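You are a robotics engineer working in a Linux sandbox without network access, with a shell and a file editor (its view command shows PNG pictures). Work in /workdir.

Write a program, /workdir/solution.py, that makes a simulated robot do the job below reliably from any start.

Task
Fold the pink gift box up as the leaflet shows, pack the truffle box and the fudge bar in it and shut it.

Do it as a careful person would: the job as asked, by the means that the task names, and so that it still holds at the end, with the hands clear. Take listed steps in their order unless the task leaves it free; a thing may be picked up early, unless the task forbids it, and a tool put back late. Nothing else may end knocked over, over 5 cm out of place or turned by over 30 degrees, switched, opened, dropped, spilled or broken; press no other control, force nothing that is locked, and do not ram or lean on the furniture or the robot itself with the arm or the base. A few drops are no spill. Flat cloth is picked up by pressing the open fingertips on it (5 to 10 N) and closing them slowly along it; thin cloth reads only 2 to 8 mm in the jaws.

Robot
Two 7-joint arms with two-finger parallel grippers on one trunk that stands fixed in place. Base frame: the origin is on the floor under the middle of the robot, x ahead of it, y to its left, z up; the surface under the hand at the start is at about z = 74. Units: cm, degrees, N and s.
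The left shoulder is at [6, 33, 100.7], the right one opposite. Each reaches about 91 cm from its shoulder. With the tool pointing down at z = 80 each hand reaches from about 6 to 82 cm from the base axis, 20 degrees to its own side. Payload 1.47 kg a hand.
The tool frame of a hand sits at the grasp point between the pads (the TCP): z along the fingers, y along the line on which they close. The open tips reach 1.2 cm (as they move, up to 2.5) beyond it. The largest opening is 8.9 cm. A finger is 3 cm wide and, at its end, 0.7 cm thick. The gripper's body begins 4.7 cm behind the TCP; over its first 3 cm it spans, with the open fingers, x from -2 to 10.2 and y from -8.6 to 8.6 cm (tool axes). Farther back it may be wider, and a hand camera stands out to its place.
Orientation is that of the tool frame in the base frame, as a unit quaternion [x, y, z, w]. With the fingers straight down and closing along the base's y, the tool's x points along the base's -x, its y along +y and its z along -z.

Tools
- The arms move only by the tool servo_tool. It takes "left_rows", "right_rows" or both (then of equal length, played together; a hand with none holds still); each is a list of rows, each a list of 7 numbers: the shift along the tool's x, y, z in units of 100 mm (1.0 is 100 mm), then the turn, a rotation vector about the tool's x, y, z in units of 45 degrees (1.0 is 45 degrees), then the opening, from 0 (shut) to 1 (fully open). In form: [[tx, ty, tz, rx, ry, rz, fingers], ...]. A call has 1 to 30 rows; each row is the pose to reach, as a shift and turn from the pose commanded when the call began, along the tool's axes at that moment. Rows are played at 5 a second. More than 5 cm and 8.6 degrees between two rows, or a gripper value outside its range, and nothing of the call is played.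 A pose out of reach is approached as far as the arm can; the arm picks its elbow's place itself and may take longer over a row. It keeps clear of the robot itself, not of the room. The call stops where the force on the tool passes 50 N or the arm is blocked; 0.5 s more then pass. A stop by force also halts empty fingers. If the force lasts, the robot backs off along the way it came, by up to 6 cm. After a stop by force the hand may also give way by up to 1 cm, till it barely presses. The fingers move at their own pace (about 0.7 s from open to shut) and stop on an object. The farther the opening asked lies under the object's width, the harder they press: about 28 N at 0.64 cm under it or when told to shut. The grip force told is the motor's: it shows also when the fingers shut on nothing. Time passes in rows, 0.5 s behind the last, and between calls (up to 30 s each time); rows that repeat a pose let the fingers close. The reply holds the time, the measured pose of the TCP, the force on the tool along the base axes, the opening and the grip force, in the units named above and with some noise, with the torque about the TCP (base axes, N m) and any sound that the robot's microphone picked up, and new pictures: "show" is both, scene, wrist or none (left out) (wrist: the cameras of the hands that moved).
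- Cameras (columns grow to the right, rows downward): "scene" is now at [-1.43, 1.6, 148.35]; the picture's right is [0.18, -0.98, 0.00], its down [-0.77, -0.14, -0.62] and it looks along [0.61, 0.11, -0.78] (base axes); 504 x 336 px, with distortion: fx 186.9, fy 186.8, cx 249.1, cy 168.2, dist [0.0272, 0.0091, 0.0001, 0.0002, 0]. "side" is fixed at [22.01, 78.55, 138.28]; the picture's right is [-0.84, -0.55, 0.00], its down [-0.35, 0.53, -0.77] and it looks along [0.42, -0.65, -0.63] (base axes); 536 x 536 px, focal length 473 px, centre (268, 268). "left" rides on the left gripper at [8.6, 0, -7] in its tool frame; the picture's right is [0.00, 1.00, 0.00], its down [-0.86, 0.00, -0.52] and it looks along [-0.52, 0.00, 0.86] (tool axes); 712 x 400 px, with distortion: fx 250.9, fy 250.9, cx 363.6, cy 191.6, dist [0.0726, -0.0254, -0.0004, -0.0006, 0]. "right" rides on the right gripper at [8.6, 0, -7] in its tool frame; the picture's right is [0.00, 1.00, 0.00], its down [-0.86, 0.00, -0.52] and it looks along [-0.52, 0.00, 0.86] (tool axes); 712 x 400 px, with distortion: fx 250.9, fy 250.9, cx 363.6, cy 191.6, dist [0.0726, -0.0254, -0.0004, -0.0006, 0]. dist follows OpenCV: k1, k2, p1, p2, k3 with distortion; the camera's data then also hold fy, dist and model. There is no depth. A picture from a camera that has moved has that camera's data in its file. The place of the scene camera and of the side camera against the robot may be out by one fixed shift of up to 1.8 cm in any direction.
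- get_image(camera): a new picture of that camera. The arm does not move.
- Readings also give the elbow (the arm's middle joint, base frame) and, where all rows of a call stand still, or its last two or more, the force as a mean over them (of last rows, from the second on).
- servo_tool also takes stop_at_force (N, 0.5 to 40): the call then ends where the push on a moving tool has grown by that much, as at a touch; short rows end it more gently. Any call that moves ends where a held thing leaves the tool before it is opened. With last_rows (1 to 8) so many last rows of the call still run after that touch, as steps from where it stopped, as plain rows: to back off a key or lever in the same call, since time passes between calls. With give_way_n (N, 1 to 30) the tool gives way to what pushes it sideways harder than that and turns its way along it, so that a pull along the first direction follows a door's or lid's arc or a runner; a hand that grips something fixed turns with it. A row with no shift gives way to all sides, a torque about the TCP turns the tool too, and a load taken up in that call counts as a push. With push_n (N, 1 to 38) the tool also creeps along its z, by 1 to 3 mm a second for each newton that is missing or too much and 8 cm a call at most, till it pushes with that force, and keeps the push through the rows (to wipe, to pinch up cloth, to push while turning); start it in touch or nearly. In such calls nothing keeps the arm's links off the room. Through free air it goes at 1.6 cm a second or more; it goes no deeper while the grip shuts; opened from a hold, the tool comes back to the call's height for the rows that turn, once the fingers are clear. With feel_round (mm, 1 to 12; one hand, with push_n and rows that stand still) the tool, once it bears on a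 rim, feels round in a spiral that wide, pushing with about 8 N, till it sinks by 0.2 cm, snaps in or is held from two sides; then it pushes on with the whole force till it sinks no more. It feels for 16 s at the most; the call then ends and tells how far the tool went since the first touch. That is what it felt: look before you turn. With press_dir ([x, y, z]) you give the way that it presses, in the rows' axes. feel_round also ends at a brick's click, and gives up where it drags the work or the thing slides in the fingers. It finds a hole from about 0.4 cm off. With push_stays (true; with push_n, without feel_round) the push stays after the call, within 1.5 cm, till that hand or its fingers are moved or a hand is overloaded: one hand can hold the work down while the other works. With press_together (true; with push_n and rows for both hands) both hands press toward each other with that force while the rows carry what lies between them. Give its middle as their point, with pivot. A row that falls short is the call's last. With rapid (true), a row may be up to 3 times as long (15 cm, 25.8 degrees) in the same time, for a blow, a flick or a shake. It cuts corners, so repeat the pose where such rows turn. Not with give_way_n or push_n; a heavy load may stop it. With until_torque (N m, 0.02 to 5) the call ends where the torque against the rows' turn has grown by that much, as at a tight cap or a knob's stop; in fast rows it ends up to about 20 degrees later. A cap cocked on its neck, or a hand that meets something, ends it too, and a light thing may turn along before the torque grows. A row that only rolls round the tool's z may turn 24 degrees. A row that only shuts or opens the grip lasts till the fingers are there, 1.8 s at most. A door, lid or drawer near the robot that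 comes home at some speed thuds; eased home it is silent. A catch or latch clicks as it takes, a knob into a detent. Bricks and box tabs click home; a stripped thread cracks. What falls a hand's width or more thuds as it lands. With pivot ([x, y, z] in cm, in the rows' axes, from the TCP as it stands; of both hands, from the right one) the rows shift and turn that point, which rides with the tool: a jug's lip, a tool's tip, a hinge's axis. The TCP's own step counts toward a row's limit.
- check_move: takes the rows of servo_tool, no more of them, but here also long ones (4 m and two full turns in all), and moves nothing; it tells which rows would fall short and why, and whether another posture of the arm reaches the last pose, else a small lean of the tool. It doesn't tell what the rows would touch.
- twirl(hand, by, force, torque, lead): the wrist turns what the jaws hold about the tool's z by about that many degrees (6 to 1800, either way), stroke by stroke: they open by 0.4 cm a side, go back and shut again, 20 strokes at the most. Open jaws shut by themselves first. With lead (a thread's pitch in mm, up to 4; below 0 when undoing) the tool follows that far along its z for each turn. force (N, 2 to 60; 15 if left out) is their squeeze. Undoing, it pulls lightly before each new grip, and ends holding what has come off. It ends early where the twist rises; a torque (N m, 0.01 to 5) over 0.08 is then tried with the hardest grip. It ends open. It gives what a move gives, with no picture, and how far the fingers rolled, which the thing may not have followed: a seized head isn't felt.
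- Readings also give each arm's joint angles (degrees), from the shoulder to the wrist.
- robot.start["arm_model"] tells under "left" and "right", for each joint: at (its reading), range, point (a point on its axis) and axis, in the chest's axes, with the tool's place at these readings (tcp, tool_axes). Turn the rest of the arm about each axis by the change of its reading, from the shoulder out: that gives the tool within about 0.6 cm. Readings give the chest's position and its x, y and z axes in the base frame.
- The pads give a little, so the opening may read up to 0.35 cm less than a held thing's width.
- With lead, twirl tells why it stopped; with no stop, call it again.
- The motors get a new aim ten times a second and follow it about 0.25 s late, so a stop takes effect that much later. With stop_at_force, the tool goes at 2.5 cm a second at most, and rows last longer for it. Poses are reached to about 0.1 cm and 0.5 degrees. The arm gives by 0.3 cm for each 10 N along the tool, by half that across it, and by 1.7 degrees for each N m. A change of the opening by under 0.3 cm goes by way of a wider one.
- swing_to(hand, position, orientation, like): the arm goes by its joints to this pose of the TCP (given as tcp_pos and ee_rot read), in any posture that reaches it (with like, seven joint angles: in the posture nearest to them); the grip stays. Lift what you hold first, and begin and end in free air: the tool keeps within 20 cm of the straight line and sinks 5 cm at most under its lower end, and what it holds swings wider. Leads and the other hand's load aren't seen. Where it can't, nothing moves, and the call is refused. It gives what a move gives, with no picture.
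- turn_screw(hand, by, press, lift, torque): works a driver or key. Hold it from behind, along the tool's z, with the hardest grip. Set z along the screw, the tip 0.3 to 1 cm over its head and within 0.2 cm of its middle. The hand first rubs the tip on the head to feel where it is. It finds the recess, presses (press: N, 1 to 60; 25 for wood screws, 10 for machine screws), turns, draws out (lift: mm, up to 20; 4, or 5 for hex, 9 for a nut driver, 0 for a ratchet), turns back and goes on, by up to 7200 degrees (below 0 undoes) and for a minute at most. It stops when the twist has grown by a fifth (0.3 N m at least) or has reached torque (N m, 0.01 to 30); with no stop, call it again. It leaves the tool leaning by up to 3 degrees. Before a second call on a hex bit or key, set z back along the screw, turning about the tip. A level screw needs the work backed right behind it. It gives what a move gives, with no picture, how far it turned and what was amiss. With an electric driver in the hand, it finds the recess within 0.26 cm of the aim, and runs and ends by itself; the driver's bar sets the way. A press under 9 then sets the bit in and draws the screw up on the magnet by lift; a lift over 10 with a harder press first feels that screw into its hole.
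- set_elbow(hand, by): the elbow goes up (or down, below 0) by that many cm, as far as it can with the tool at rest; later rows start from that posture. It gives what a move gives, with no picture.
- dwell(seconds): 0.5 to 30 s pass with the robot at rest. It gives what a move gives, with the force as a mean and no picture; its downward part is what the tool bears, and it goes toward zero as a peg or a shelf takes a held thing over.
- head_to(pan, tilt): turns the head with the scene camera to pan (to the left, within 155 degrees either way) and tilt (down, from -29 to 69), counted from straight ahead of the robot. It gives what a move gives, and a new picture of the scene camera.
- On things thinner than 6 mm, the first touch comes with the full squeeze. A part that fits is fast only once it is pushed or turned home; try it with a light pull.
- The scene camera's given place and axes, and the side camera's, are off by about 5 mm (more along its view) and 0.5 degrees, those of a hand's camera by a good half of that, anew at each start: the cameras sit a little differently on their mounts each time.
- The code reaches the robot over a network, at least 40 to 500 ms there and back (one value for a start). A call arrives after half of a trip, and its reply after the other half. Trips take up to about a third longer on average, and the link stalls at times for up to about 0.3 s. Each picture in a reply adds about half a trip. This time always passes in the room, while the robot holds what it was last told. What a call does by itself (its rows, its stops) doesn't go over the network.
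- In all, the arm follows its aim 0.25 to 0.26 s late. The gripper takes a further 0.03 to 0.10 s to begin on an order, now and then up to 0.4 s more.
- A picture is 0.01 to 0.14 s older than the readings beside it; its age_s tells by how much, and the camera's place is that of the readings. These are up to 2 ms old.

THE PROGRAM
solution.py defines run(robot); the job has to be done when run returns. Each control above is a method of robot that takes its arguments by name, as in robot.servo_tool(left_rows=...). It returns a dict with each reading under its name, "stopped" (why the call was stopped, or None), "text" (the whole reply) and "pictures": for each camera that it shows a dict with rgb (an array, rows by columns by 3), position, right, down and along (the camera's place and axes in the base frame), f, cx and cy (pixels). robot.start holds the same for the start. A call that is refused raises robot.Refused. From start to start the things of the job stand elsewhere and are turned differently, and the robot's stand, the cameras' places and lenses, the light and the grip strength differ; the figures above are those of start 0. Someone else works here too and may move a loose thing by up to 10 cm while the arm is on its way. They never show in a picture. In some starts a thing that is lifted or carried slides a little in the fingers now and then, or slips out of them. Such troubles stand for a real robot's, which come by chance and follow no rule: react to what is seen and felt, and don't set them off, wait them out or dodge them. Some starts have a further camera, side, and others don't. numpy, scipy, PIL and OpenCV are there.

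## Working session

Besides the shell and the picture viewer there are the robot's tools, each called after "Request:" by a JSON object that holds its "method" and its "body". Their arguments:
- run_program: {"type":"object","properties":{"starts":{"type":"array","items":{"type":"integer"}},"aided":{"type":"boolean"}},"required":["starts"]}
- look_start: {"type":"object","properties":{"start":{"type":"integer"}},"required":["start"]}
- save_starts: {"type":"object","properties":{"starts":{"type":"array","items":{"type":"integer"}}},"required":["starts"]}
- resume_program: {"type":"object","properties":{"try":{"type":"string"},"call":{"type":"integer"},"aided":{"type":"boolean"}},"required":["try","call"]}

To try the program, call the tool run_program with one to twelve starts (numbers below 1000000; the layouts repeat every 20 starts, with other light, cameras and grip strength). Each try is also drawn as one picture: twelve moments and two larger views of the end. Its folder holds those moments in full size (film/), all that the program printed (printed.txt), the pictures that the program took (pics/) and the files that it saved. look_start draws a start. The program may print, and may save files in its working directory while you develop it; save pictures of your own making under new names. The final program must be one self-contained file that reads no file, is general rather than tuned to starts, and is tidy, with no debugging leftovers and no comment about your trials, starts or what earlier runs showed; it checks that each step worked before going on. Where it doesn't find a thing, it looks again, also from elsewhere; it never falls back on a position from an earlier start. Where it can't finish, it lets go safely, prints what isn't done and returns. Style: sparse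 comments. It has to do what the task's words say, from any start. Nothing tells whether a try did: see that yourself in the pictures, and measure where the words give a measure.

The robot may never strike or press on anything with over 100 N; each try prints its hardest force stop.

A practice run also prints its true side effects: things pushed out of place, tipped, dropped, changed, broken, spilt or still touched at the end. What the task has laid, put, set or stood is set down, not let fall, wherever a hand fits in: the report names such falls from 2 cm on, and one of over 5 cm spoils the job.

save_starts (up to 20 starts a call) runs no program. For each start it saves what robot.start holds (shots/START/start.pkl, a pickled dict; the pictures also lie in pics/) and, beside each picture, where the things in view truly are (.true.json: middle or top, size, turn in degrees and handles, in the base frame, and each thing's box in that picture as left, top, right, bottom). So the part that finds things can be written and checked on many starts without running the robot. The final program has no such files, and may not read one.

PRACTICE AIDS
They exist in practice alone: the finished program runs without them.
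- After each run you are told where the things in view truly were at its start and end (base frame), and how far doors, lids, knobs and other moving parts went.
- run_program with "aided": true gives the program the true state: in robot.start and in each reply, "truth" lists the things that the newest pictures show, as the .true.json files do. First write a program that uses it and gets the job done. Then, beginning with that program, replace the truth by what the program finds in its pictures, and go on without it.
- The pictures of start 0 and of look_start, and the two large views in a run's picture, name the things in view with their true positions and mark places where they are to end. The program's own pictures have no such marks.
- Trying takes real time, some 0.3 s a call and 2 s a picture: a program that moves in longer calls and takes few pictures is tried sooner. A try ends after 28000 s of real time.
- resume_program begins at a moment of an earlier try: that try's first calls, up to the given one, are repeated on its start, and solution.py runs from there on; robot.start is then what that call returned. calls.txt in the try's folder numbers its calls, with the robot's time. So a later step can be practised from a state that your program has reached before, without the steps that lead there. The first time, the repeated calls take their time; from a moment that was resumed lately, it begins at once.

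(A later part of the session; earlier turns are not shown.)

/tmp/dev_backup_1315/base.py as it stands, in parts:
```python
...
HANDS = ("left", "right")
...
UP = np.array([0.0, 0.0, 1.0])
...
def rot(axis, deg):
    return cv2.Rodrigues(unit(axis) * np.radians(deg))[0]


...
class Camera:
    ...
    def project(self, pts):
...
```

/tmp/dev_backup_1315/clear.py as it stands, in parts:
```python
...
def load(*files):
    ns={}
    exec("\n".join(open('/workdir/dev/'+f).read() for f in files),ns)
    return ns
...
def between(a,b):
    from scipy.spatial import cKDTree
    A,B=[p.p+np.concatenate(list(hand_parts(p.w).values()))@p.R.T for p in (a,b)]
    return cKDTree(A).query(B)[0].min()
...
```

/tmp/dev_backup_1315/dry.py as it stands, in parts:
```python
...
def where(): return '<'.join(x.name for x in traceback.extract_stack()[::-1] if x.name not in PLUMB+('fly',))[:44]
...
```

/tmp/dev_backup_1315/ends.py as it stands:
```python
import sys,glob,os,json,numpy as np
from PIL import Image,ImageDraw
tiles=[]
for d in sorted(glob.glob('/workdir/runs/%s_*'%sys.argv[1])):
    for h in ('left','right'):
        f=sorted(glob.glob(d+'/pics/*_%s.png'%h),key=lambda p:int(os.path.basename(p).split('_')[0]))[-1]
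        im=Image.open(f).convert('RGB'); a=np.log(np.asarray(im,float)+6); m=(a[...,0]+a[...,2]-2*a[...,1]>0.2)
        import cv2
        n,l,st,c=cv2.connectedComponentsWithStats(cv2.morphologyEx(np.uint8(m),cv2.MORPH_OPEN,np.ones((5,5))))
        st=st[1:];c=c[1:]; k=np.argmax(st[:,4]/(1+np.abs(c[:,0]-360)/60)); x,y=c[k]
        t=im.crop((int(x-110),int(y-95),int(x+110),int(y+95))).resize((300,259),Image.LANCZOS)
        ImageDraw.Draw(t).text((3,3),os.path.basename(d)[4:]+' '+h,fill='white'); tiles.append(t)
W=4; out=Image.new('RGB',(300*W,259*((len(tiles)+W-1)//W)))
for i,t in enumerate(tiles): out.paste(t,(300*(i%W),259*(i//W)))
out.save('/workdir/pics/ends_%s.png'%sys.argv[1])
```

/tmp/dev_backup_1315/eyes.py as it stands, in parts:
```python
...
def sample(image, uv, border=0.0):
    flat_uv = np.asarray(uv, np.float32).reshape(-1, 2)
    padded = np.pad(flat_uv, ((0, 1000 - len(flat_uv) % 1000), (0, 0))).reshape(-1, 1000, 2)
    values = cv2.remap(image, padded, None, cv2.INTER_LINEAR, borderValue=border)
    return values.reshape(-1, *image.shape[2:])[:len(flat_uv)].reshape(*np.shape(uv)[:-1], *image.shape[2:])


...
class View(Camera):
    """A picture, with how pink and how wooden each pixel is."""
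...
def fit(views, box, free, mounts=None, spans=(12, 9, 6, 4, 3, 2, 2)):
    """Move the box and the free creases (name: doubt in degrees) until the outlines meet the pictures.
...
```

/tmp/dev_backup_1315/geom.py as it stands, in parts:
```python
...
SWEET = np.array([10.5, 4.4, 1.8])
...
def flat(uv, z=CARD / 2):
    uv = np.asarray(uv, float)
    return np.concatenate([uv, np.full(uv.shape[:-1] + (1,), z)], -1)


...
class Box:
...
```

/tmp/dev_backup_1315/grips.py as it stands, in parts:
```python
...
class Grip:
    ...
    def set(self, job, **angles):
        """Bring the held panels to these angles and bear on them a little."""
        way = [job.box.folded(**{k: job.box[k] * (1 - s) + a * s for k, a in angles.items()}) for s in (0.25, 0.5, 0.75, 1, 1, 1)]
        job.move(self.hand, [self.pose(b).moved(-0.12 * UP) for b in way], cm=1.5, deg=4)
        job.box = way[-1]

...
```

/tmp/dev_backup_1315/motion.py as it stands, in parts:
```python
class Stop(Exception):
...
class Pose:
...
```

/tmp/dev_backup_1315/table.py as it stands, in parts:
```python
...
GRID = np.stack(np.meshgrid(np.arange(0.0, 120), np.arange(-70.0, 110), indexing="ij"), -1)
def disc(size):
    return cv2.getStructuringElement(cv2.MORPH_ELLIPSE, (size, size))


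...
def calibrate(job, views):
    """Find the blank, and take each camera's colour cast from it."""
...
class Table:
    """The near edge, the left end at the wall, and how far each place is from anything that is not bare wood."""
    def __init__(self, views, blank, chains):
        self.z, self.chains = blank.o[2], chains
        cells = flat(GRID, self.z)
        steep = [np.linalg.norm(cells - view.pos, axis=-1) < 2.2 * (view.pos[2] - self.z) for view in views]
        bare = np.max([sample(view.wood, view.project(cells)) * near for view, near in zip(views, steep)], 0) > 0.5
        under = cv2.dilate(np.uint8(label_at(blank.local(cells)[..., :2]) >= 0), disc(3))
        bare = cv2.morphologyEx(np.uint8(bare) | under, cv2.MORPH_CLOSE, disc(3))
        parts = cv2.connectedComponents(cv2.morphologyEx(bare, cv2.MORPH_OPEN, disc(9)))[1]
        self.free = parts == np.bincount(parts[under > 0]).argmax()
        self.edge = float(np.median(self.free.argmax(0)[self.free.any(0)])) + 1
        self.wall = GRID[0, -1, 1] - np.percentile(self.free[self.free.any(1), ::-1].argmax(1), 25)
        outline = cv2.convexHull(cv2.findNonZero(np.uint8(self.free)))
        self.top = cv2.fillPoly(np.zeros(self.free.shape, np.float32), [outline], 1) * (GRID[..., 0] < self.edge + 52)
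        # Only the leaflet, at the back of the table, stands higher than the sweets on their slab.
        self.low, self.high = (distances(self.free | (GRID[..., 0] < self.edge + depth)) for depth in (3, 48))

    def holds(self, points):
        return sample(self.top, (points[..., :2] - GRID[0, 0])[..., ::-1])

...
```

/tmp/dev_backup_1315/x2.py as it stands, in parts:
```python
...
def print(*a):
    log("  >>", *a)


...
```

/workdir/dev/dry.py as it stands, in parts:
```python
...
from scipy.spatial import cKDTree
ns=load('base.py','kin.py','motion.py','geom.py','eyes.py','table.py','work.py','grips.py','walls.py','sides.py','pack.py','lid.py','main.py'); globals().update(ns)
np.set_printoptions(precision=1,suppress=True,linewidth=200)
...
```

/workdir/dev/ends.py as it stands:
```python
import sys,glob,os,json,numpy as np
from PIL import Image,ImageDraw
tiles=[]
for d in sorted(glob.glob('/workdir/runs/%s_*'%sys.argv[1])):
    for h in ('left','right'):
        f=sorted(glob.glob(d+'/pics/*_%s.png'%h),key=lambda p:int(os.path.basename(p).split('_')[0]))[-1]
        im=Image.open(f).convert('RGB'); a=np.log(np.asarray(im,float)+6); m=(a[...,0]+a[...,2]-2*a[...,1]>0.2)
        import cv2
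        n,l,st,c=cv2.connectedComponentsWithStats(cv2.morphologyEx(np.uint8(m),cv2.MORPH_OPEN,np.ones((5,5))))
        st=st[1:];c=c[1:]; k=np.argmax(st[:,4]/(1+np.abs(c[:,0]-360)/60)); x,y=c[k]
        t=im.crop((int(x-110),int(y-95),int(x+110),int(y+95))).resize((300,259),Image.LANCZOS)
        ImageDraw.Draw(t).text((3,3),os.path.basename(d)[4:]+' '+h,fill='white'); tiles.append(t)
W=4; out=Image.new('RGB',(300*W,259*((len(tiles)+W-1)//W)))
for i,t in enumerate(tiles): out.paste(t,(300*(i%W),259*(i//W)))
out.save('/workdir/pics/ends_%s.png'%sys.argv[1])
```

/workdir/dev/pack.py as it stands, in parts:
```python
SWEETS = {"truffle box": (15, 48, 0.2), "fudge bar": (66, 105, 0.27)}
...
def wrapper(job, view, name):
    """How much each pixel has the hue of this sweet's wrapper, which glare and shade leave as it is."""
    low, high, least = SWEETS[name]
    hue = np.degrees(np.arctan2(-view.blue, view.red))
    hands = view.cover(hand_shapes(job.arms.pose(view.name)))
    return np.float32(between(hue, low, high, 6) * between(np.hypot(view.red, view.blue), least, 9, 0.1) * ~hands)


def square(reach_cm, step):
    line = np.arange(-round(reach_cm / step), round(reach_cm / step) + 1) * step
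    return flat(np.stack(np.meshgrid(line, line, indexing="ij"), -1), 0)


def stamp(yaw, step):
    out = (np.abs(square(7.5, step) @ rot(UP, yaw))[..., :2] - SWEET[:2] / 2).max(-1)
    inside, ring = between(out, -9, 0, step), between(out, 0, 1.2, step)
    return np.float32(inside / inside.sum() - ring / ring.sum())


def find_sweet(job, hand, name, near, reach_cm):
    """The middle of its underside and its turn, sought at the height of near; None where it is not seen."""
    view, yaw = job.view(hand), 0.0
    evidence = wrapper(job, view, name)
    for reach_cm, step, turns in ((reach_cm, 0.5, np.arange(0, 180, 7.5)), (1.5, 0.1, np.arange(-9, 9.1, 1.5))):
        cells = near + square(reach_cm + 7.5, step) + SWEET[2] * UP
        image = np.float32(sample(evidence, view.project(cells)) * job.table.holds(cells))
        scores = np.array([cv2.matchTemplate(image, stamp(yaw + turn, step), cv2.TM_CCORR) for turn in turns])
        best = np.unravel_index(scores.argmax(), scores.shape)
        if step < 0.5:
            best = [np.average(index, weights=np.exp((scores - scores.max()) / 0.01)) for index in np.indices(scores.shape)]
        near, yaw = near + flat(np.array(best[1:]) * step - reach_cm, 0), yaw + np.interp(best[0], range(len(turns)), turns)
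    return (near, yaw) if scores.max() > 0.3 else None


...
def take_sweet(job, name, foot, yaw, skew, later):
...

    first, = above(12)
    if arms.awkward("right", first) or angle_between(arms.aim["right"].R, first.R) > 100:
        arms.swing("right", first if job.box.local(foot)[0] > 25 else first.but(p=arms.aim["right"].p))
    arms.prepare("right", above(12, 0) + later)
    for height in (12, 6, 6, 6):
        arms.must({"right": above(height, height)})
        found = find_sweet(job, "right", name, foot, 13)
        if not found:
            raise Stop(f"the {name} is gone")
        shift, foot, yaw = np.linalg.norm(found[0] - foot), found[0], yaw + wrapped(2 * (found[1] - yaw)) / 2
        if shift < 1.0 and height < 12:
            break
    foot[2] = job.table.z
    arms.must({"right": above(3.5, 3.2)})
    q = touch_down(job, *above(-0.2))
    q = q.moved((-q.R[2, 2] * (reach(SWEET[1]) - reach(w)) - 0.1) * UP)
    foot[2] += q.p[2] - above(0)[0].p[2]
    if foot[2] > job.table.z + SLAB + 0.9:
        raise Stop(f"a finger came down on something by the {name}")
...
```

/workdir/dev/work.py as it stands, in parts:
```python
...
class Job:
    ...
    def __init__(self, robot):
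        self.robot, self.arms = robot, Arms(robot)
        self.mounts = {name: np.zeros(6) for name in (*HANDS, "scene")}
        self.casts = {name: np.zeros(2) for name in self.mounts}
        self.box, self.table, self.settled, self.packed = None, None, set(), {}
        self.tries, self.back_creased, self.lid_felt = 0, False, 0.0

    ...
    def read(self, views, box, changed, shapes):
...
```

```bash
cd /workdir/runs/078_start141/pics; python3 - <<'E'
import cv2,numpy as np,json
ims=[cv2.imread(f) for f in ('312_right.png','318_right.png','329_right.png','334_right.png')]
cv2.imwrite('/workdir/pics/a.png',np.vstack([np.hstack(ims[:2]),np.hstack(ims[2:])]))
for f in ('312_right','318_right'): print(json.load(open(f+'.json')))
E
sed -n 75,125p /workdir/dev/eyes.py
```

```text
{'position': [52.21, -31.61, 111.64], 'right': [1.0, 0.0012, -0.0004], 'down': [0.0011, -0.9928, -0.1199], 'along': [-0.0005, 0.1199, -0.9928], 'f': 250.9, 'cx': 363.6, 'cy': 191.6, 'fy': 250.9, 'dist': [0.0726, -0.0254, -0.0004, -0.0006, 0], 'model': 'radial', 'age_s': 0.053}
{'position': [27.98, -17.58, 99.94], 'right': [-0.9459, -0.3244, -0.0037], 'down': [-0.3241, 0.9444, 0.0556], 'along': [-0.0146, 0.0538, -0.9984], 'f': 250.9, 'cx': 363.6, 'cy': 191.6, 'fy': 250.9, 'dist': [0.0726, -0.0254, -0.0004, -0.0006, 0], 'model': 'radial', 'age_s': 0.029}
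def between(value, low, high, soft):
    return np.clip(np.minimum(value - low, high - value) / soft + 0.5, 0, 1)


class View(Camera):
    """A picture, with how pink and how wooden each pixel is."""

    def __init__(self, name, picture, mount=np.zeros(6), cast=(0.0, 0.0)):
        super().__init__(picture)
        self.name, self.told = name, (self.pos, self.R)
        self.set_mount(mount)
        self.set_cast(cast)

    def set_cast(self, cast):
        light = np.log(cv2.GaussianBlur(self.rgb.astype(np.float32), (0, 0), 0.7) + 6)
        self.red, self.blue = (light[..., k] - light[..., 1] - float(c) for k, c in zip((0, 2), cast))
        self.pink = np.clip(0.5 + (self.red + self.blue - 0.11) / 0.3, 0, 1)
        self.wood = between(self.blue, -0.6, -0.22, 0.1) * between(self.red, 0.14, 0.37, 0.05) * (1 - self.pink)
        self.evidence = 1.25 * self.pink - 0.75 * self.wood - 0.25

    def set_mount(self, mount):
        pos, R = self.told
        self.pos, self.R = pos + R @ mount[:3], R @ cv2.Rodrigues(mount[3:])[0]

    def cover(self, shapes):
        """The pixels in which these convex shapes lie."""
        mask = np.zeros(self.pink.shape, np.uint8)
        for uv in map(self.project, shapes):
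            if uv.min() > -1e4:
                cv2.fillConvexPoly(mask, cv2.convexHull(np.int32(uv)), 1)
        return mask > 0

    def overlook(self, shapes):
        """Take nothing for wood where these shapes may be in front."""
        mask = self.cover(shapes)
        self.wood[mask], self.evidence[mask] = 0, np.maximum(self.evidence[mask], 0)

    def inside(self, uv, margin=3):
        return ((uv > margin) & (uv < np.array(self.rgb.shape[1::-1]) - 1 - margin)).all(-1)


def find_edges(view, R, t, span, panels=None):
    """Where the card should end in the picture, and how far from there it does (pixels along the normal)."""
    keep = np.ones(len(EDGE_PANEL), bool) if panels is None else panels[EDGE_PANEL]
    panel = EDGE_PANEL[keep]
    points = np.einsum("nij,nj->ni", R[panel], EDGE_POINT[keep]) + t[panel]
    ways = np.einsum("nij,nj->ni", R[panel], EDGE_WAY[keep])
    far = np.linalg.norm(points - view.pos, axis=1)
    rays = (points - view.pos) / far[:, None]
    across = np.cross(rays, ways)
    length = np.linalg.norm(across, axis=1)
```

View /workdir/pics/a.png

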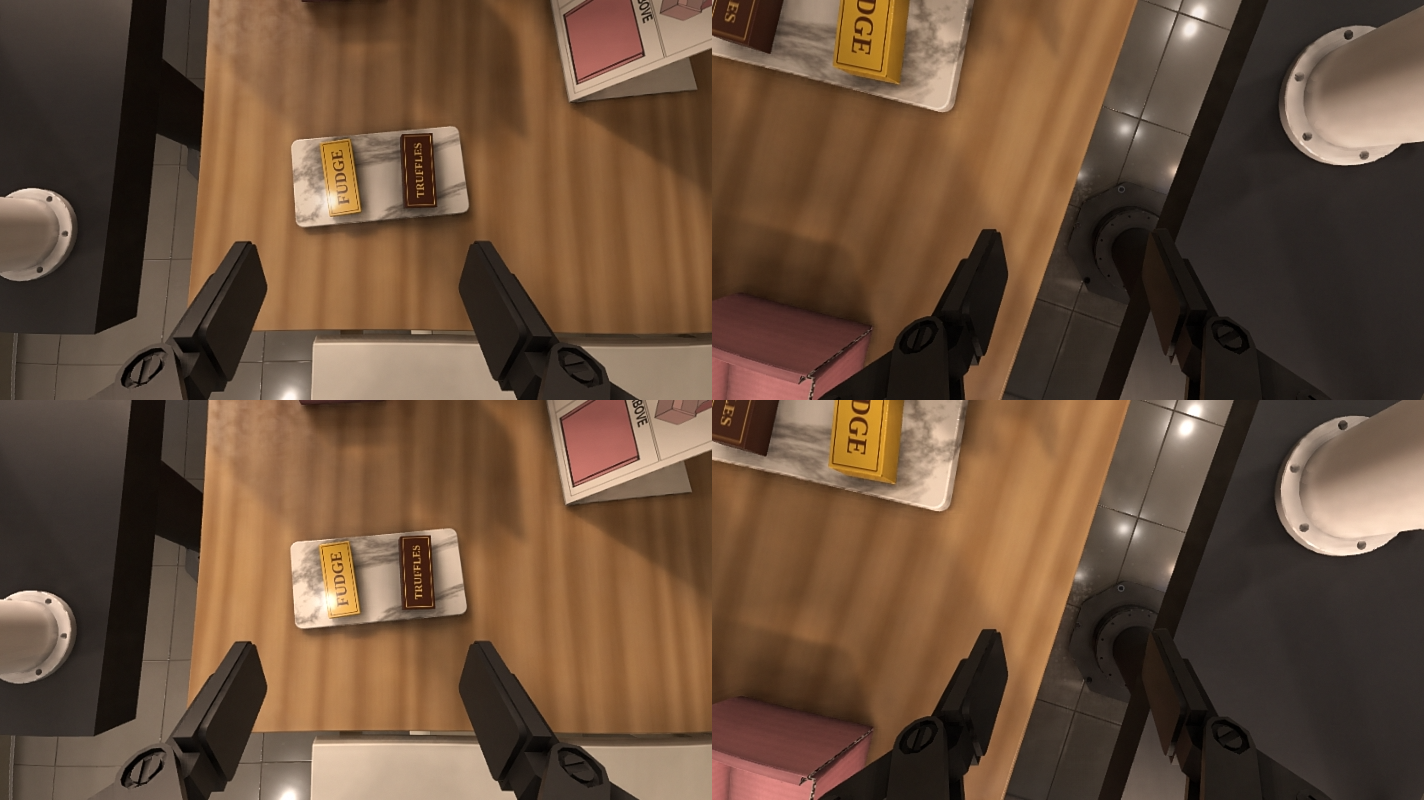

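```bash
cd /workdir/dev; cat > t41.py <<'E'
"""replays survey + sweet search from a run's pictures"""
import sys,json,glob,os,pickle,numpy as np,cv2,types
G={}; exec(''.join(open(f+'.py').read() for f in 'base kin motion geom eyes table work grips walls sides pack lid main'.split()),G); globals().update(G)
def pic(f):
    d=json.load(open(f[:-4]+'.json')); d['rgb']=cv2.imread(f)[:,:,::-1].copy(); return d
def name(f): return os.path.basename(f)[:-4].split('_')[1]
def setup(run):
    fs=[f for f in sorted(glob.glob(run+'/pics/*.png'),key=lambda f:int(os.path.basename(f).split('_')[0])) if name(f)!='side']
    job=types.SimpleNamespace(mounts={n:np.zeros(6) for n in (*HANDS,'scene')},box=Box(0,0,74.,0)); job.casts={n:np.zeros(2) for n in job.mounts}
    views=[View(name(f),pic(f)) for f in fs[:3]]
    calibrate(job,views)
    views+=[View(name(f),pic(f),cast=job.casts[name(f)]) for f in fs[3:10]]
    calibrate(job,views); job.box=fit(views,job.box,{},job.mounts,(9,6,4,3,2,2,2,2))
    job.table=Table(views,job.box,None)
    return job,fs,views
def use(job,f):
    p=pic(f); v=View(name(f),p,job.mounts[name(f)],job.casts[name(f)])
    Rc=np.column_stack([p['right'],p['down'],p['along']]); C=np.column_stack([[0,1,0],[-0.857,0,-0.515],[-0.515,0,0.857]]); R=Rc@C.T
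    pose=Pose(np.array(p['position'])-R@[8.6,0,-7],R,8.9)
    job.view=lambda n:v; job.arms=types.SimpleNamespace(pose=lambda n:pose); return v,pose
if __name__=='__main__':
    run='/workdir/runs/078_start141'; job,fs,views=setup(run); t=job.table
    print(job.casts,t.edge,t.wall)
    v,pose=use(job,run+'/pics/312_right.png')
    for n in SWEETS: print(n,find_sweet(job,'right',n,pose.p*[1,1,0]+74.6*UP,45))
    ev=wrapper(job,v,'truffle box')
    top=np.dstack([t.free*120+t.top*120]*3).astype(np.uint8)[::-1,::-1]
    top=cv2.resize(top,(712,int(712*120/180)),interpolation=cv2.INTER_NEAREST)[74:]
    cv2.imwrite('/workdir/pics/a.png',np.hstack([np.uint8(np.dstack([ev*255]*3)),top[:400]]))
E
python3 t41.py
```

```text
{'left': array([ 0.03157637, -0.03803642]), 'right': array([ 0.09306539, -0.06190134]), 'scene': array([ 0.03440268, -0.03078705])} 28.0 73.0
truffle box (array([ 26.71228218, -13.75502841,  74.6       ]), np.float64(119.44703607948962))
fudge bar (array([ 49.15430241, -25.13753739,  74.6       ]), np.float64(100.74496886658419))
```

View /workdir/pics/a.png

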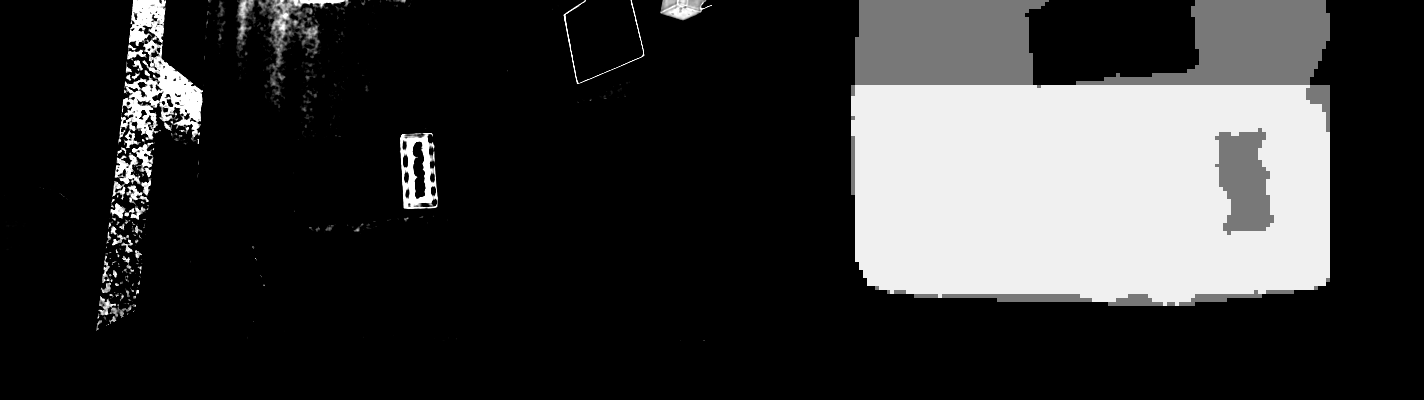

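```bash
cd /workdir/dev; cat > t42.py <<'E'
from t41 import *
import multiprocessing as mp
def one(run):
    try:
        job,fs,views=setup(run)
    except Exception as e: return None
    ov=[]
    for f in fs[10:]:
        if name(f)=='right':
            d=json.load(open(f[:-4]+'.json'))
            if np.linalg.norm(np.subtract(d['position'],[52.2,-31.6,111.6]))<1.5: ov.append(f)
    return dict(run=run,mounts=job.mounts,casts=job.casts,table=vars(job.table),ov=ov,fs=fs) if ov else None
if __name__=='__main__':
    runs=[r for r in sorted(glob.glob('/workdir/runs/0[67]*')) if os.path.basename(r)[:3] in('064','065','066','067','068','069','070','071','074','078') and len(glob.glob(r+'/pics/*.png'))>50 and os.path.exists(r+'/pics/006_left.png')]
    print(len(runs))
    with mp.Pool(2) as p: out=[o for o in p.map(one,runs,1) if o]
    pickle.dump(out,open('/tmp/setups.pkl','wb')); print(len(out))
E
time OMP_NUM_THREADS=1 python3 t42.py; python3 - <<'E'
import json,glob
for n in (1,):
    f=glob.glob('/workdir/shots/%d/**/*scene.true.json'%n,recursive=True); print(f); print(open(f[0]).read()[:600])
E
```

```text
61
59
['/workdir/shots/1/pics/000_scene.true.json']
{"time_s": 0.0, "things": [{"name": "pink gift box", "centre": [48.7, 17.8, 74.1], "size": [21.6, 13.3, 0.3], "yaw": -156.0, "tilt": 0, "foot_top_z": [74.0, 74.3], "box": [162, 152, 217, 211]}, {"name": "truffle box", "centre": [59.9, -24.4, 76.1], "size": [10.5, 4.4, 1.8], "yaw": 92.0, "tilt": 0, "foot_top_z": [75.2, 77.0], "box": [282, 138, 311, 151]}, {"name": "pink gift box inside", "top": [48.8, 17.5, 74.3], "size": [17.2, 10.6], "yaw": -156.0}, {"name": "fudge bar", "centre": [48.9, -25.4, 76.1], "size": [10.5, 4.4, 1.8], "yaw": 98.0, "tilt": 0, "foot_top_z": [75.2, 77.0], "box": [289, 1
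real	1m53.416s
user	3m38.758s
sys	0m1.532s
```

```bash
cd /workdir/dev; cat > t43.py <<'E'
from t41 import *
import multiprocessing as mp
def truth(n):
    T={}
    for f in glob.glob('/workdir/shots/%d/pics/*.true.json'%(n%20)):
        T.update({t['name']:t for t in json.load(open(f))['things']})
    return T
def scoremap(job,v,ev,near,mask,close=0):
    cells=near+square(45+7.5,0.5)+SWEET[2]*UP
    image=np.float32(sample(ev,v.project(cells))*mask(cells))
    if close: image=cv2.morphologyEx(image,cv2.MORPH_CLOSE,disc(close))
    s=np.max([cv2.matchTemplate(image,stamp(t,0.5),cv2.TM_CCORR) for t in np.arange(0,180,7.5)],0)
    return s,(near+square(45,0.5))[...,:2]
def one(S):
    job=types.SimpleNamespace(mounts=S['mounts'],casts=S['casts']); job.table=Table.__new__(Table); vars(job.table).update(S['table'])
    n=int(S['run'].split('start')[1]); T=truth(n); v,pose=use(job,S['ov'][0]); out=[]
    near=pose.p*[1,1,0]+74.6*UP; t=job.table
    blur=cv2.GaussianBlur(v.rgb.astype(np.float32),(0,0),0.7)
    for nm in SWEETS:
        if nm not in T: out.append(None); continue
        c=np.array(T[nm]['centre']); ev=wrapper(job,v,nm); row=[]
        uv=v.project(c+0.9*UP+flat(list(product(np.arange(-4,4.1,.3),np.arange(-1.8,1.9,.3))),0)@rot(UP,T[nm]['yaw']).T)
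        px=sample(blur,uv)[sample(ev,uv)>0.5]; col=np.median(px,0) if len(px) else np.zeros(3)
        strong=between(blur[...,0]-blur[...,2],12,999,6)
        inner=lambda cells:t.holds(cells)*(cells[...,0]>t.edge)
        for e,m,cl in ((ev,t.holds,0),(ev,inner,0),(ev*strong,inner,0),(ev*strong,inner,5)):
            s,xy=scoremap(job,v,e,near,m,cl); d=np.linalg.norm(xy-c[:2],axis=-1)
            row+=[s[d<2].max(),s[d>7].max()]
        k=np.where(d>7,s,-1).argmax(); out.append((row,col,xy.reshape(-1,2)[k]))
    return os.path.basename(S['run']),out,t.edge
if __name__=='__main__':
    with mp.Pool(2) as p: R=p.map(one,pickle.load(open('/tmp/setups.pkl','rb')),1)
    for j,nm in enumerate(SWEETS):
        rows=[(r,*o[j],e) for r,o,e in R if o[j]]
        print(nm,len(rows),'darkest',sorted(int(x[2][0]-x[2][2]) for x in rows)[:8]); A=np.array([x[1] for x in rows]); print(' median',np.median(A,0).round(2))
        for x in sorted(rows,key=lambda x:min(x[1][0]-x[1][1],x[1][4]-x[1][5]))[:12 if j==0 else 5]: print(' ',x[0],np.round(x[1],2),np.round(x[2]).astype(int),np.round(x[3]),x[4])
E
time OMP_NUM_THREADS=1 python3 t43.py
```

```text
truffle box 59 darkest [25, 27, 28, 31, 31, 32, 32, 33]
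 median [0.52 0.16 0.52 0.14 0.52 0.15 0.8  0.18]
  078_start141 [0.5  0.54 0.5  0.23 0.5  0.23 0.81 0.31] [57 26 14] [39. -1.] 28.0
  074_start121 [0.42 0.38 0.42 0.15 0.42 0.15 0.76 0.22] [54 27 15] [45.  0.] 28.0
  071_start121 [0.45 0.36 0.45 0.17 0.45 0.17 0.78 0.22] [57 29 16] [45.  0.] 28.0
  066_start27 [0.49 0.38 0.49 0.23 0.49 0.23 0.8  0.29] [50 25 12] [47. -0.] 28.0
  068_start39 [0.34 0.16 0.34 0.16 0.34 0.16 0.46 0.17] [90 68 54] [ 46. -16.] 33.0
  068_start32 [0.39 0.19 0.39 0.19 0.39 0.19 0.49 0.22] [74 56 49] [34. -2.] 18.0
  064_start21 [0.52 0.32 0.52 0.18 0.52 0.18 0.8  0.25] [54 27 15] [43.  0.] 28.5
  071_start139 [0.37 0.17 0.37 0.15 0.37 0.15 0.47 0.19] [85 61 51] [ 44. -17.] 33.0
  069_start32 [0.4  0.19 0.4  0.19 0.41 0.19 0.54 0.21] [76 57 49] [34. -3.] 18.0
  069_start41 [0.51 0.28 0.51 0.28 0.51 0.28 0.8  0.33] [61 34 21] [44. -3.] 29.0
  071_start124 [0.58 0.35 0.58 0.35 0.58 0.35 0.82 0.37] [56 36 27] [43. -3.] 33.0
  070_start111 [0.48 0.25 0.48 0.25 0.48 0.25 0.78 0.3 ] [56 32 21] [44. -1.] 29.0
fudge bar 59 darkest [80, 88, 91, 95, 95, 96, 99, 100]
 median [0.78 0.16 0.78 0.16 0.78 0.16 0.78 0.17]
  078_start145 [0.42 0.11 0.42 0.11 0.42 0.11 0.47 0.13] [169 134  73] [ 55. -23.] 38.0
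  078_start154 [0.62 0.21 0.62 0.21 0.62 0.21 0.73 0.22] [172 143  81] [ 40. -24.] 28.0
  069_start45 [0.53 0.12 0.53 0.12 0.53 0.12 0.66 0.15] [186 144  79] [ 55. -24.] 38.0
  069_start41 [0.64 0.19 0.64 0.19 0.64 0.19 0.72 0.18] [188 145  72] [ 48. -19.] 29.0
  069_start42 [0.63 0.18 0.63 0.18 0.63 0.18 0.68 0.18] [237 190 105] [ 38. -31.] 38.0
real	0m7.171s
user	0m12.762s
sys	0m0.637s
```

```bash
cd /workdir/dev; python3 - <<'E'
def sub(f,a,b):
    s=open(f).read(); assert s.count(a)==1,(f,a,s.count(a)); open(f,'w').write(s.replace(a,b))
sub('table.py','''[outline], 1) * (GRID[..., 0] < self.edge + 52)
''','''[outline], 1) * (np.abs(GRID[..., 0] - self.edge - 25) < 26.5)
''')
sub('pack.py','''        best = np.unravel_index(scores.argmax(), scores.shape)
''','''        for spot in job.found_empty if reach_cm > 20 else ():
            scores[:, np.linalg.norm(near + square(reach_cm, step) - spot, axis=-1) < 6] *= 0.6
        best = np.unravel_index(scores.argmax(), scores.shape)
''')
sub('pack.py','''        if not found:
            raise Stop(f"the {name} is gone")
''','''        if not found:
            job.found_empty.append(foot)
            raise Stop(f"the {name} is not where it seemed to be")
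''')
sub('work.py','''        self.box, self.table, self.settled, self.packed = None, None, set(), {}
''','''        self.box, self.table, self.settled, self.packed, self.found_empty = None, None, set(), {}, []
''')
E
cat > t44.py <<'E'
from t43 import *
def chk(S):
    job=types.SimpleNamespace(mounts=S['mounts'],casts=S['casts'],found_empty=[]); t=job.table=Table.__new__(Table); vars(t).update(S['table'])
    n=int(S['run'].split('start')[1]); T=truth(n); v,pose=use(job,S['ov'][0]); near=pose.p*[1,1,0]+74.6*UP; o=[]
    if n==141:
        a=find_sweet(job,'right','truffle box',near,45); job.found_empty=[a[0]]
        print('old mask',a,'then',find_sweet(job,'right','truffle box',near,45)); job.found_empty=[]
    t.top=t.top*(np.abs(GRID[...,0]-t.edge-25)<26.5)
    for nm in SWEETS:
        f=find_sweet(job,'right',nm,near,45); c=T[nm]['centre']; y=np.radians(T[nm]['yaw'])
        job.found_empty=[f[0]]; g=find_sweet(job,'right',nm,near,45); job.found_empty=[]
        o+=[np.linalg.norm(f[0][:2]-c[:2]),c[0]-abs(np.cos(y))*5.25-abs(np.sin(y))*2.2-t.edge,t.edge+51.5-c[0], np.linalg.norm(g[0]-f[0]) if g else 99]
    return os.path.basename(S['run']),o
if __name__=='__main__':
    with mp.Pool(2) as p: R=p.map(chk,pickle.load(open('/tmp/setups.pkl','rb')),1)
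    A=np.array([o for r,o in R]); print('max',A.max(0).round(1),'min',A.min(0).round(1))
    for r,o in R:
        if o[0]>1 or o[4]>1 or o[3]>1 or o[7]>1: print(r,np.round(o,1))
E
OMP_NUM_THREADS=1 python3 t44.py
```

```text
old mask (array([ 26.71228218, -13.75502841,  74.6       ]), np.float64(119.44703607948962)) then (array([ 59.79970638, -24.27714788,  74.6       ]), np.float64(92.66918556904507))
max [ 2.9 35.2 44.  99.   0.7 32.9 44.4  0. ] min [ 0.   2.1 11.4  0.   0.   1.8 13.5  0. ]
068_start39 [ 2.9 10.4 38.5  0.   0.2 20.7 27.6  0. ]
069_start66 [ 2.2 35.2 11.4  0.   0.3 26.6 19.7  0. ]
070_start106 [ 2.  35.2 11.4  0.   0.2 26.6 19.7  0. ]
071_start124 [ 0.1 26.4 19.7 31.9  0.2 26.6 19.5  0. ]
071_start139 [ 2.5 10.4 38.5  0.   0.2 20.7 27.6  0. ]
074_start121 [ 0.2 29.5 19.6 99.   0.4 18.  30.6  0. ]
078_start141 [ 0.2 29.5 19.6 33.1  0.4 18.  30.6  0. ]
```

```bash
cd /workdir/dev; ./final; python3 unused.py; cp ../solution.py ../backup/solution_079.py; python3 ends.py 078
```

```text
def run 1910
[] 1915 160
```

Request:
{"method": "run_program", "body": {"starts": [161,162,163,164,166,168,172,175,178,179]}}

```text
start 161: the program ran to its end; ended at 734 s after 389 calls; force stops 0; side effects: none; picture: runs/079_start161/film.png
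truly, at the start (base frame, cm): pink gift box middle [48.7, 17.8, 74.1], turned -156.0 degrees; truffle box middle [59.9, -24.4, 76.1], turned 92.0 degrees; pink gift box inside top [48.8, 17.5, 74.3], turned -156.0 degrees; fudge bar middle [48.9, -25.3, 76.1], turned 98.0 degrees; marble slab middle [54.4, -24.8, 74.6], turned 95.0 degrees; pink gift box front wall middle [44.7, 26.8, 74.1], turned to 0.0 degrees (shut 90.0, open 0.0); pink gift box right front ear middle [32.4, 21.3, 74.1], turned to -0.0 degrees (shut 90.0, open 0.0); pink gift box right outer wall middle [35.9, 12.2, 74.1], turned to 0.0 degrees (shut 90.0, open 0.0); pink gift box tuck flap middle [60.2, -8.5, 74.1], turned to -0.0 degrees (shut 90.0, open 0.0); pink gift box right wall top middle [32.7, 10.8, 74.1], turned to 0.0 degrees (shut 90.0, open 0.0); pink gift box right inner wall middle [29.5, 9.4, 74.1], turned to 0.0 degrees (shut 90.0, open 0.0); pink gift box back wall middle [52.6, 8.9, 74.1], turned to -0.0 degrees (shut 90.0, open 0.0); pink gift box right back ear middle [40.2, 3.6, 74.1], turned to 0.0 degrees (shut 90.0, open 0.0); pink gift box left front ear middle [57.1, 32.1, 74.1], turned to -0.0 degrees (shut 90.0, open 0.0); pink gift box right lid wing middle [45.5, -5.0, 74.1], turned to 0.0 degrees (shut 90.0, open 0.0); pink gift box left outer wall middle [61.5, 23.5, 74.1], turned to 0.0 degrees (shut 90.0, open 0.0)
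truly, at the end (base frame, cm): pink gift box middle [51.9, 13.0, 74.1], turned -74.0 degrees; truffle box middle [51.3, 16.5, 75.2], turned -164.0 degrees; pink gift box inside top [52.3, 13.1, 74.3], turned -74.0 degrees; fudge bar middle [53.2, 10.4, 75.2], turned 16.0 degrees; pink gift box left wall top middle [49.1, 23.2, 80.5], turned to 80.6 degrees (shut 90.0, open 0.0); pink gift box right wall top middle [54.8, 2.9, 80.5], turned to 81.2 degrees (shut 90.0, open 0.0); pink gift box right front ear middle [51.2, 1.9, 77.3], turned to 89.6 degrees (shut 90.0, open 0.0); pink gift box left outer wall middle [49.0, 23.5, 77.3], turned to 89.6 degrees (shut 90.0, open 0.0); pink gift box left back ear middle [52.5, 24.1, 77.1], turned to 89.6 degrees (shut 90.0, open 0.0); pink gift box left lid wing middle [49.2, 22.4, 77.9], turned to 89.0 degrees (shut 90.0, open 0.0); pink gift box left inner wall middle [49.2, 22.8, 77.5], turned to 98.7 degrees (shut 90.0, open 0.0); pink gift box right outer wall middle [54.9, 2.6, 77.3], turned to 89.6 degrees (shut 90.0, open 0.0); pink gift box right lid wing middle [54.6, 3.7, 77.9], turned to 89.0 degrees (shut 90.0, open 0.0); pink gift box left front ear middle [45.4, 22.1, 77.3], turned to 89.6 degrees (shut 90.0, open 0.0); pink gift box right inner wall middle [54.7, 3.3, 77.5], turned to 98.1 degrees (shut 90.0, open 0.0); marble slab middle [54.4, -24.8, 74.6], turned 95.0 degrees
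truly, parts that move: pink gift box front wall turns from 90 (shut) to 0 (open) degrees: 0 at the start, -0.2 to 157.1 on the way, 87.5 at the end; pink gift box right front ear turns from 90 (shut) to 0 (open) degrees: -0 at the start, -63.7 to 164.4 on the way, 89.6 at the end; pink gift box right outer wall turns from 90 (shut) to 0 (open) degrees: 0 at the start, 0 to 91.2 on the way, 89.6 at the end; pink gift box tuck flap turns from 90 (shut) to 0 (open) degrees: -0 at the start, -0 to 97.8 on the way, 88.6 at the end; pink gift box right wall top turns from 90 (shut) to 0 (open) degrees: 0 at the start, 0 to 98.8 on the way, 81.2 at the end; pink gift box right inner wall turns from 90 (shut) to 0 (open) degrees: 0 at the start, 0 to 108 on the way, 98.1 at the end; pink gift box back wall turns from 90 (shut) to 0 (open) degrees: -0 at the start, -0 to 136.5 on the way, 91.1 at the end; pink gift box right back ear turns from 90 (shut) to 0 (open) degrees: 0 at the start, -2.3 to 138 on the way, 89.6 at the end
The box is folded, packed and shut.

start 162: the program ran to its end; ended at 692 s after 350 calls; force stops 0; side effects: none; picture: runs/079_start162/film.png
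truly, at the start (base frame, cm): pink gift box middle [56.8, 12.0, 74.1], turned -63.0 degrees; truffle box middle [45.5, -19.5, 76.1], turned 175.0 degrees; pink gift box inside top [57.1, 12.1, 74.3], turned -63.0 degrees; fudge bar middle [45.1, -30.5, 76.1], turned -178.0 degrees; pink gift box left front ear middle [42.1, 19.6, 74.1], turned to -0.0 degrees (shut 90.0, open 0.0); pink gift box front wall middle [48.0, 7.6, 74.1], turned to 0.0 degrees (shut 90.0, open 0.0); pink gift box left outer wall middle [50.5, 24.5, 74.1], turned to 0.0 degrees (shut 90.0, open 0.0); marble slab middle [45.3, -25.0, 74.6], turned 178.0 degrees; pink gift box left wall top middle [48.9, 27.6, 74.1], turned to 0.0 degrees (shut 90.0, open 0.0); pink gift box left inner wall middle [47.3, 30.6, 74.1], turned to 0.0 degrees (shut 90.0, open 0.0); pink gift box left back ear middle [59.3, 28.4, 74.1], turned to 0.0 degrees (shut 90.0, open 0.0); pink gift box back wall middle [65.5, 16.4, 74.1], turned to -0.0 degrees (shut 90.0, open 0.0); pink gift box right front ear middle [54.2, -4.4, 74.1], turned to -0.0 degrees (shut 90.0, open 0.0); pink gift box right outer wall middle [63.1, -0.5, 74.1], turned to 0.0 degrees (shut 90.0, open 0.0); pink gift box right wall top middle [64.6, -3.7, 74.1], turned to 0.0 degrees (shut 90.0, open 0.0); pink gift box left lid wing middle [68.8, 31.5, 74.1], turned to 0.0 degrees (shut 90.0, open 0.0)
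truly, at the end (base frame, cm): pink gift box middle [51.5, 12.9, 74.1], turned -75.0 degrees; truffle box middle [50.4, 16.2, 75.2], turned -165.0 degrees; pink gift box inside top [51.9, 13.0, 74.3], turned -75.0 degrees; fudge bar middle [52.5, 10.1, 75.2], turned -164.0 degrees; pink gift box left wall top middle [48.7, 23.0, 80.5], turned to 79.8 degrees (shut 90.0, open 0.0); pink gift box right wall top middle [54.3, 2.8, 80.5], turned to 80.8 degrees (shut 90.0, open 0.0); pink gift box right front ear middle [50.6, 1.8, 77.3], turned to 89.6 degrees (shut 90.0, open 0.0); pink gift box left outer wall middle [48.6, 23.4, 77.3], turned to 89.6 degrees (shut 90.0, open 0.0); pink gift box left back ear middle [52.2, 24.0, 77.1], turned to 89.6 degrees (shut 90.0, open 0.0); marble slab middle [45.3, -25.0, 74.6], turned 178.0 degrees; pink gift box left lid wing middle [48.9, 22.3, 77.9], turned to 89.0 degrees (shut 90.0, open 0.0); pink gift box left inner wall middle [48.8, 22.7, 77.5], turned to 99.5 degrees (shut 90.0, open 0.0); pink gift box right outer wall middle [54.4, 2.4, 77.3], turned to 89.6 degrees (shut 90.0, open 0.0); pink gift box left front ear middle [45.1, 22.0, 77.3], turned to 89.6 degrees (shut 90.0, open 0.0); pink gift box right lid wing middle [54.0, 3.5, 77.9], turned to 89.0 degrees (shut 90.0, open 0.0); pink gift box right inner wall middle [54.2, 3.1, 77.5], turned to 98.5 degrees (shut 90.0, open 0.0)
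truly, parts that move: pink gift box left front ear turns from 90 (shut) to 0 (open) degrees: -0 at the start, -68.6 to 165.9 on the way, 89.6 at the end; pink gift box front wall turns from 90 (shut) to 0 (open) degrees: 0 at the start, 0 to 158.4 on the way, 87.3 at the end; pink gift box left outer wall turns from 90 (shut) to 0 (open) degrees: 0 at the start, -1.1 to 90.4 on the way, 89.6 at the end; pink gift box left wall top turns from 90 (shut) to 0 (open) degrees: 0 at the start, -0.2 to 91.7 on the way, 79.8 at the end; pink gift box left inner wall turns from 90 (shut) to 0 (open) degrees: 0 at the start, 0 to 109.7 on the way, 99.5 at the end; pink gift box left back ear turns from 90 (shut) to 0 (open) degrees: 0 at the start, -2.2 to 137.1 on the way, 89.6 at the end; pink gift box back wall turns from 90 (shut) to 0 (open) degrees: -0 at the start, -0 to 136.4 on the way, 91.2 at the end; pink gift box right front ear turns from 90 (shut) to 0 (open) degrees: -0 at the start, -68.6 to 166.5 on the way, 89.6 at the end
The box is folded, packed and shut.

start 163: the program ran to its end; ended at 696 s after 348 calls; force stops 0; side effects: none; picture: runs/079_start163/film.png
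truly, at the start (base frame, cm): pink gift box middle [54.6, 8.3, 74.1], turned -74.0 degrees; truffle box middle [62.2, -25.9, 76.1], turned -57.0 degrees; pink gift box inside top [55.0, 8.4, 74.3], turned -74.0 degrees; fudge bar middle [71.0, -19.3, 76.1], turned -50.0 degrees; pink gift box left front ear middle [41.6, 18.6, 74.1], turned to -0.0 degrees (shut 90.0, open 0.0); pink gift box left outer wall middle [50.8, 21.8, 74.1], turned to 0.0 degrees (shut 90.0, open 0.0); pink gift box left wall top middle [49.9, 25.1, 74.1], turned to 0.0 degrees (shut 90.0, open 0.0); pink gift box left inner wall middle [48.9, 28.4, 74.1], turned to 0.0 degrees (shut 90.0, open 0.0); pink gift box front wall middle [45.2, 5.6, 74.1], turned to 0.0 degrees (shut 90.0, open 0.0); marble slab middle [66.6, -22.6, 74.6], turned -53.0 degrees; pink gift box right inner wall middle [60.3, -11.8, 74.1], turned to 0.0 degrees (shut 90.0, open 0.0); pink gift box left back ear middle [60.3, 23.9, 74.1], turned to 0.0 degrees (shut 90.0, open 0.0); pink gift box right wall top middle [59.4, -8.5, 74.1], turned to 0.0 degrees (shut 90.0, open 0.0); pink gift box back wall middle [64.1, 11.0, 74.1], turned to -0.0 degrees (shut 90.0, open 0.0); pink gift box right front ear middle [49.0, -7.3, 74.1], turned to -0.0 degrees (shut 90.0, open 0.0); pink gift box right outer wall middle [58.4, -5.2, 74.1], turned to 0.0 degrees (shut 90.0, open 0.0)
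truly, at the end (base frame, cm): pink gift box middle [51.4, 12.9, 74.1], turned -74.0 degrees; truffle box middle [50.8, 16.2, 75.2], turned 16.0 degrees; pink gift box inside top [51.8, 13.0, 74.3], turned -74.0 degrees; fudge bar middle [52.6, 10.0, 75.2], turned 16.0 degrees; pink gift box left wall top middle [48.5, 23.0, 80.5], turned to 79.7 degrees (shut 90.0, open 0.0); pink gift box right wall top middle [54.2, 2.8, 80.5], turned to 83.4 degrees (shut 90.0, open 0.0); pink gift box right front ear middle [50.5, 1.7, 77.4], turned to 89.6 degrees (shut 90.0, open 0.0); pink gift box left outer wall middle [48.5, 23.3, 77.3], turned to 89.6 degrees (shut 90.0, open 0.0); pink gift box left back ear middle [52.0, 24.0, 77.1], turned to 89.6 degrees (shut 90.0, open 0.0); pink gift box left lid wing middle [48.7, 22.3, 77.9], turned to 89.1 degrees (shut 90.0, open 0.0); pink gift box left inner wall middle [48.6, 22.7, 77.5], turned to 99.5 degrees (shut 90.0, open 0.0); pink gift box right outer wall middle [54.3, 2.4, 77.3], turned to 89.6 degrees (shut 90.0, open 0.0); pink gift box right lid wing middle [53.9, 3.5, 77.9], turned to 89.0 degrees (shut 90.0, open 0.0); pink gift box right inner wall middle [54.1, 3.1, 77.4], turned to 95.9 degrees (shut 90.0, open 0.0); pink gift box left front ear middle [44.8, 22.0, 77.4], turned to 89.6 degrees (shut 90.0, open 0.0); pink gift box right back ear middle [57.7, 3.7, 77.1], turned to 89.6 degrees (shut 90.0, open 0.0)
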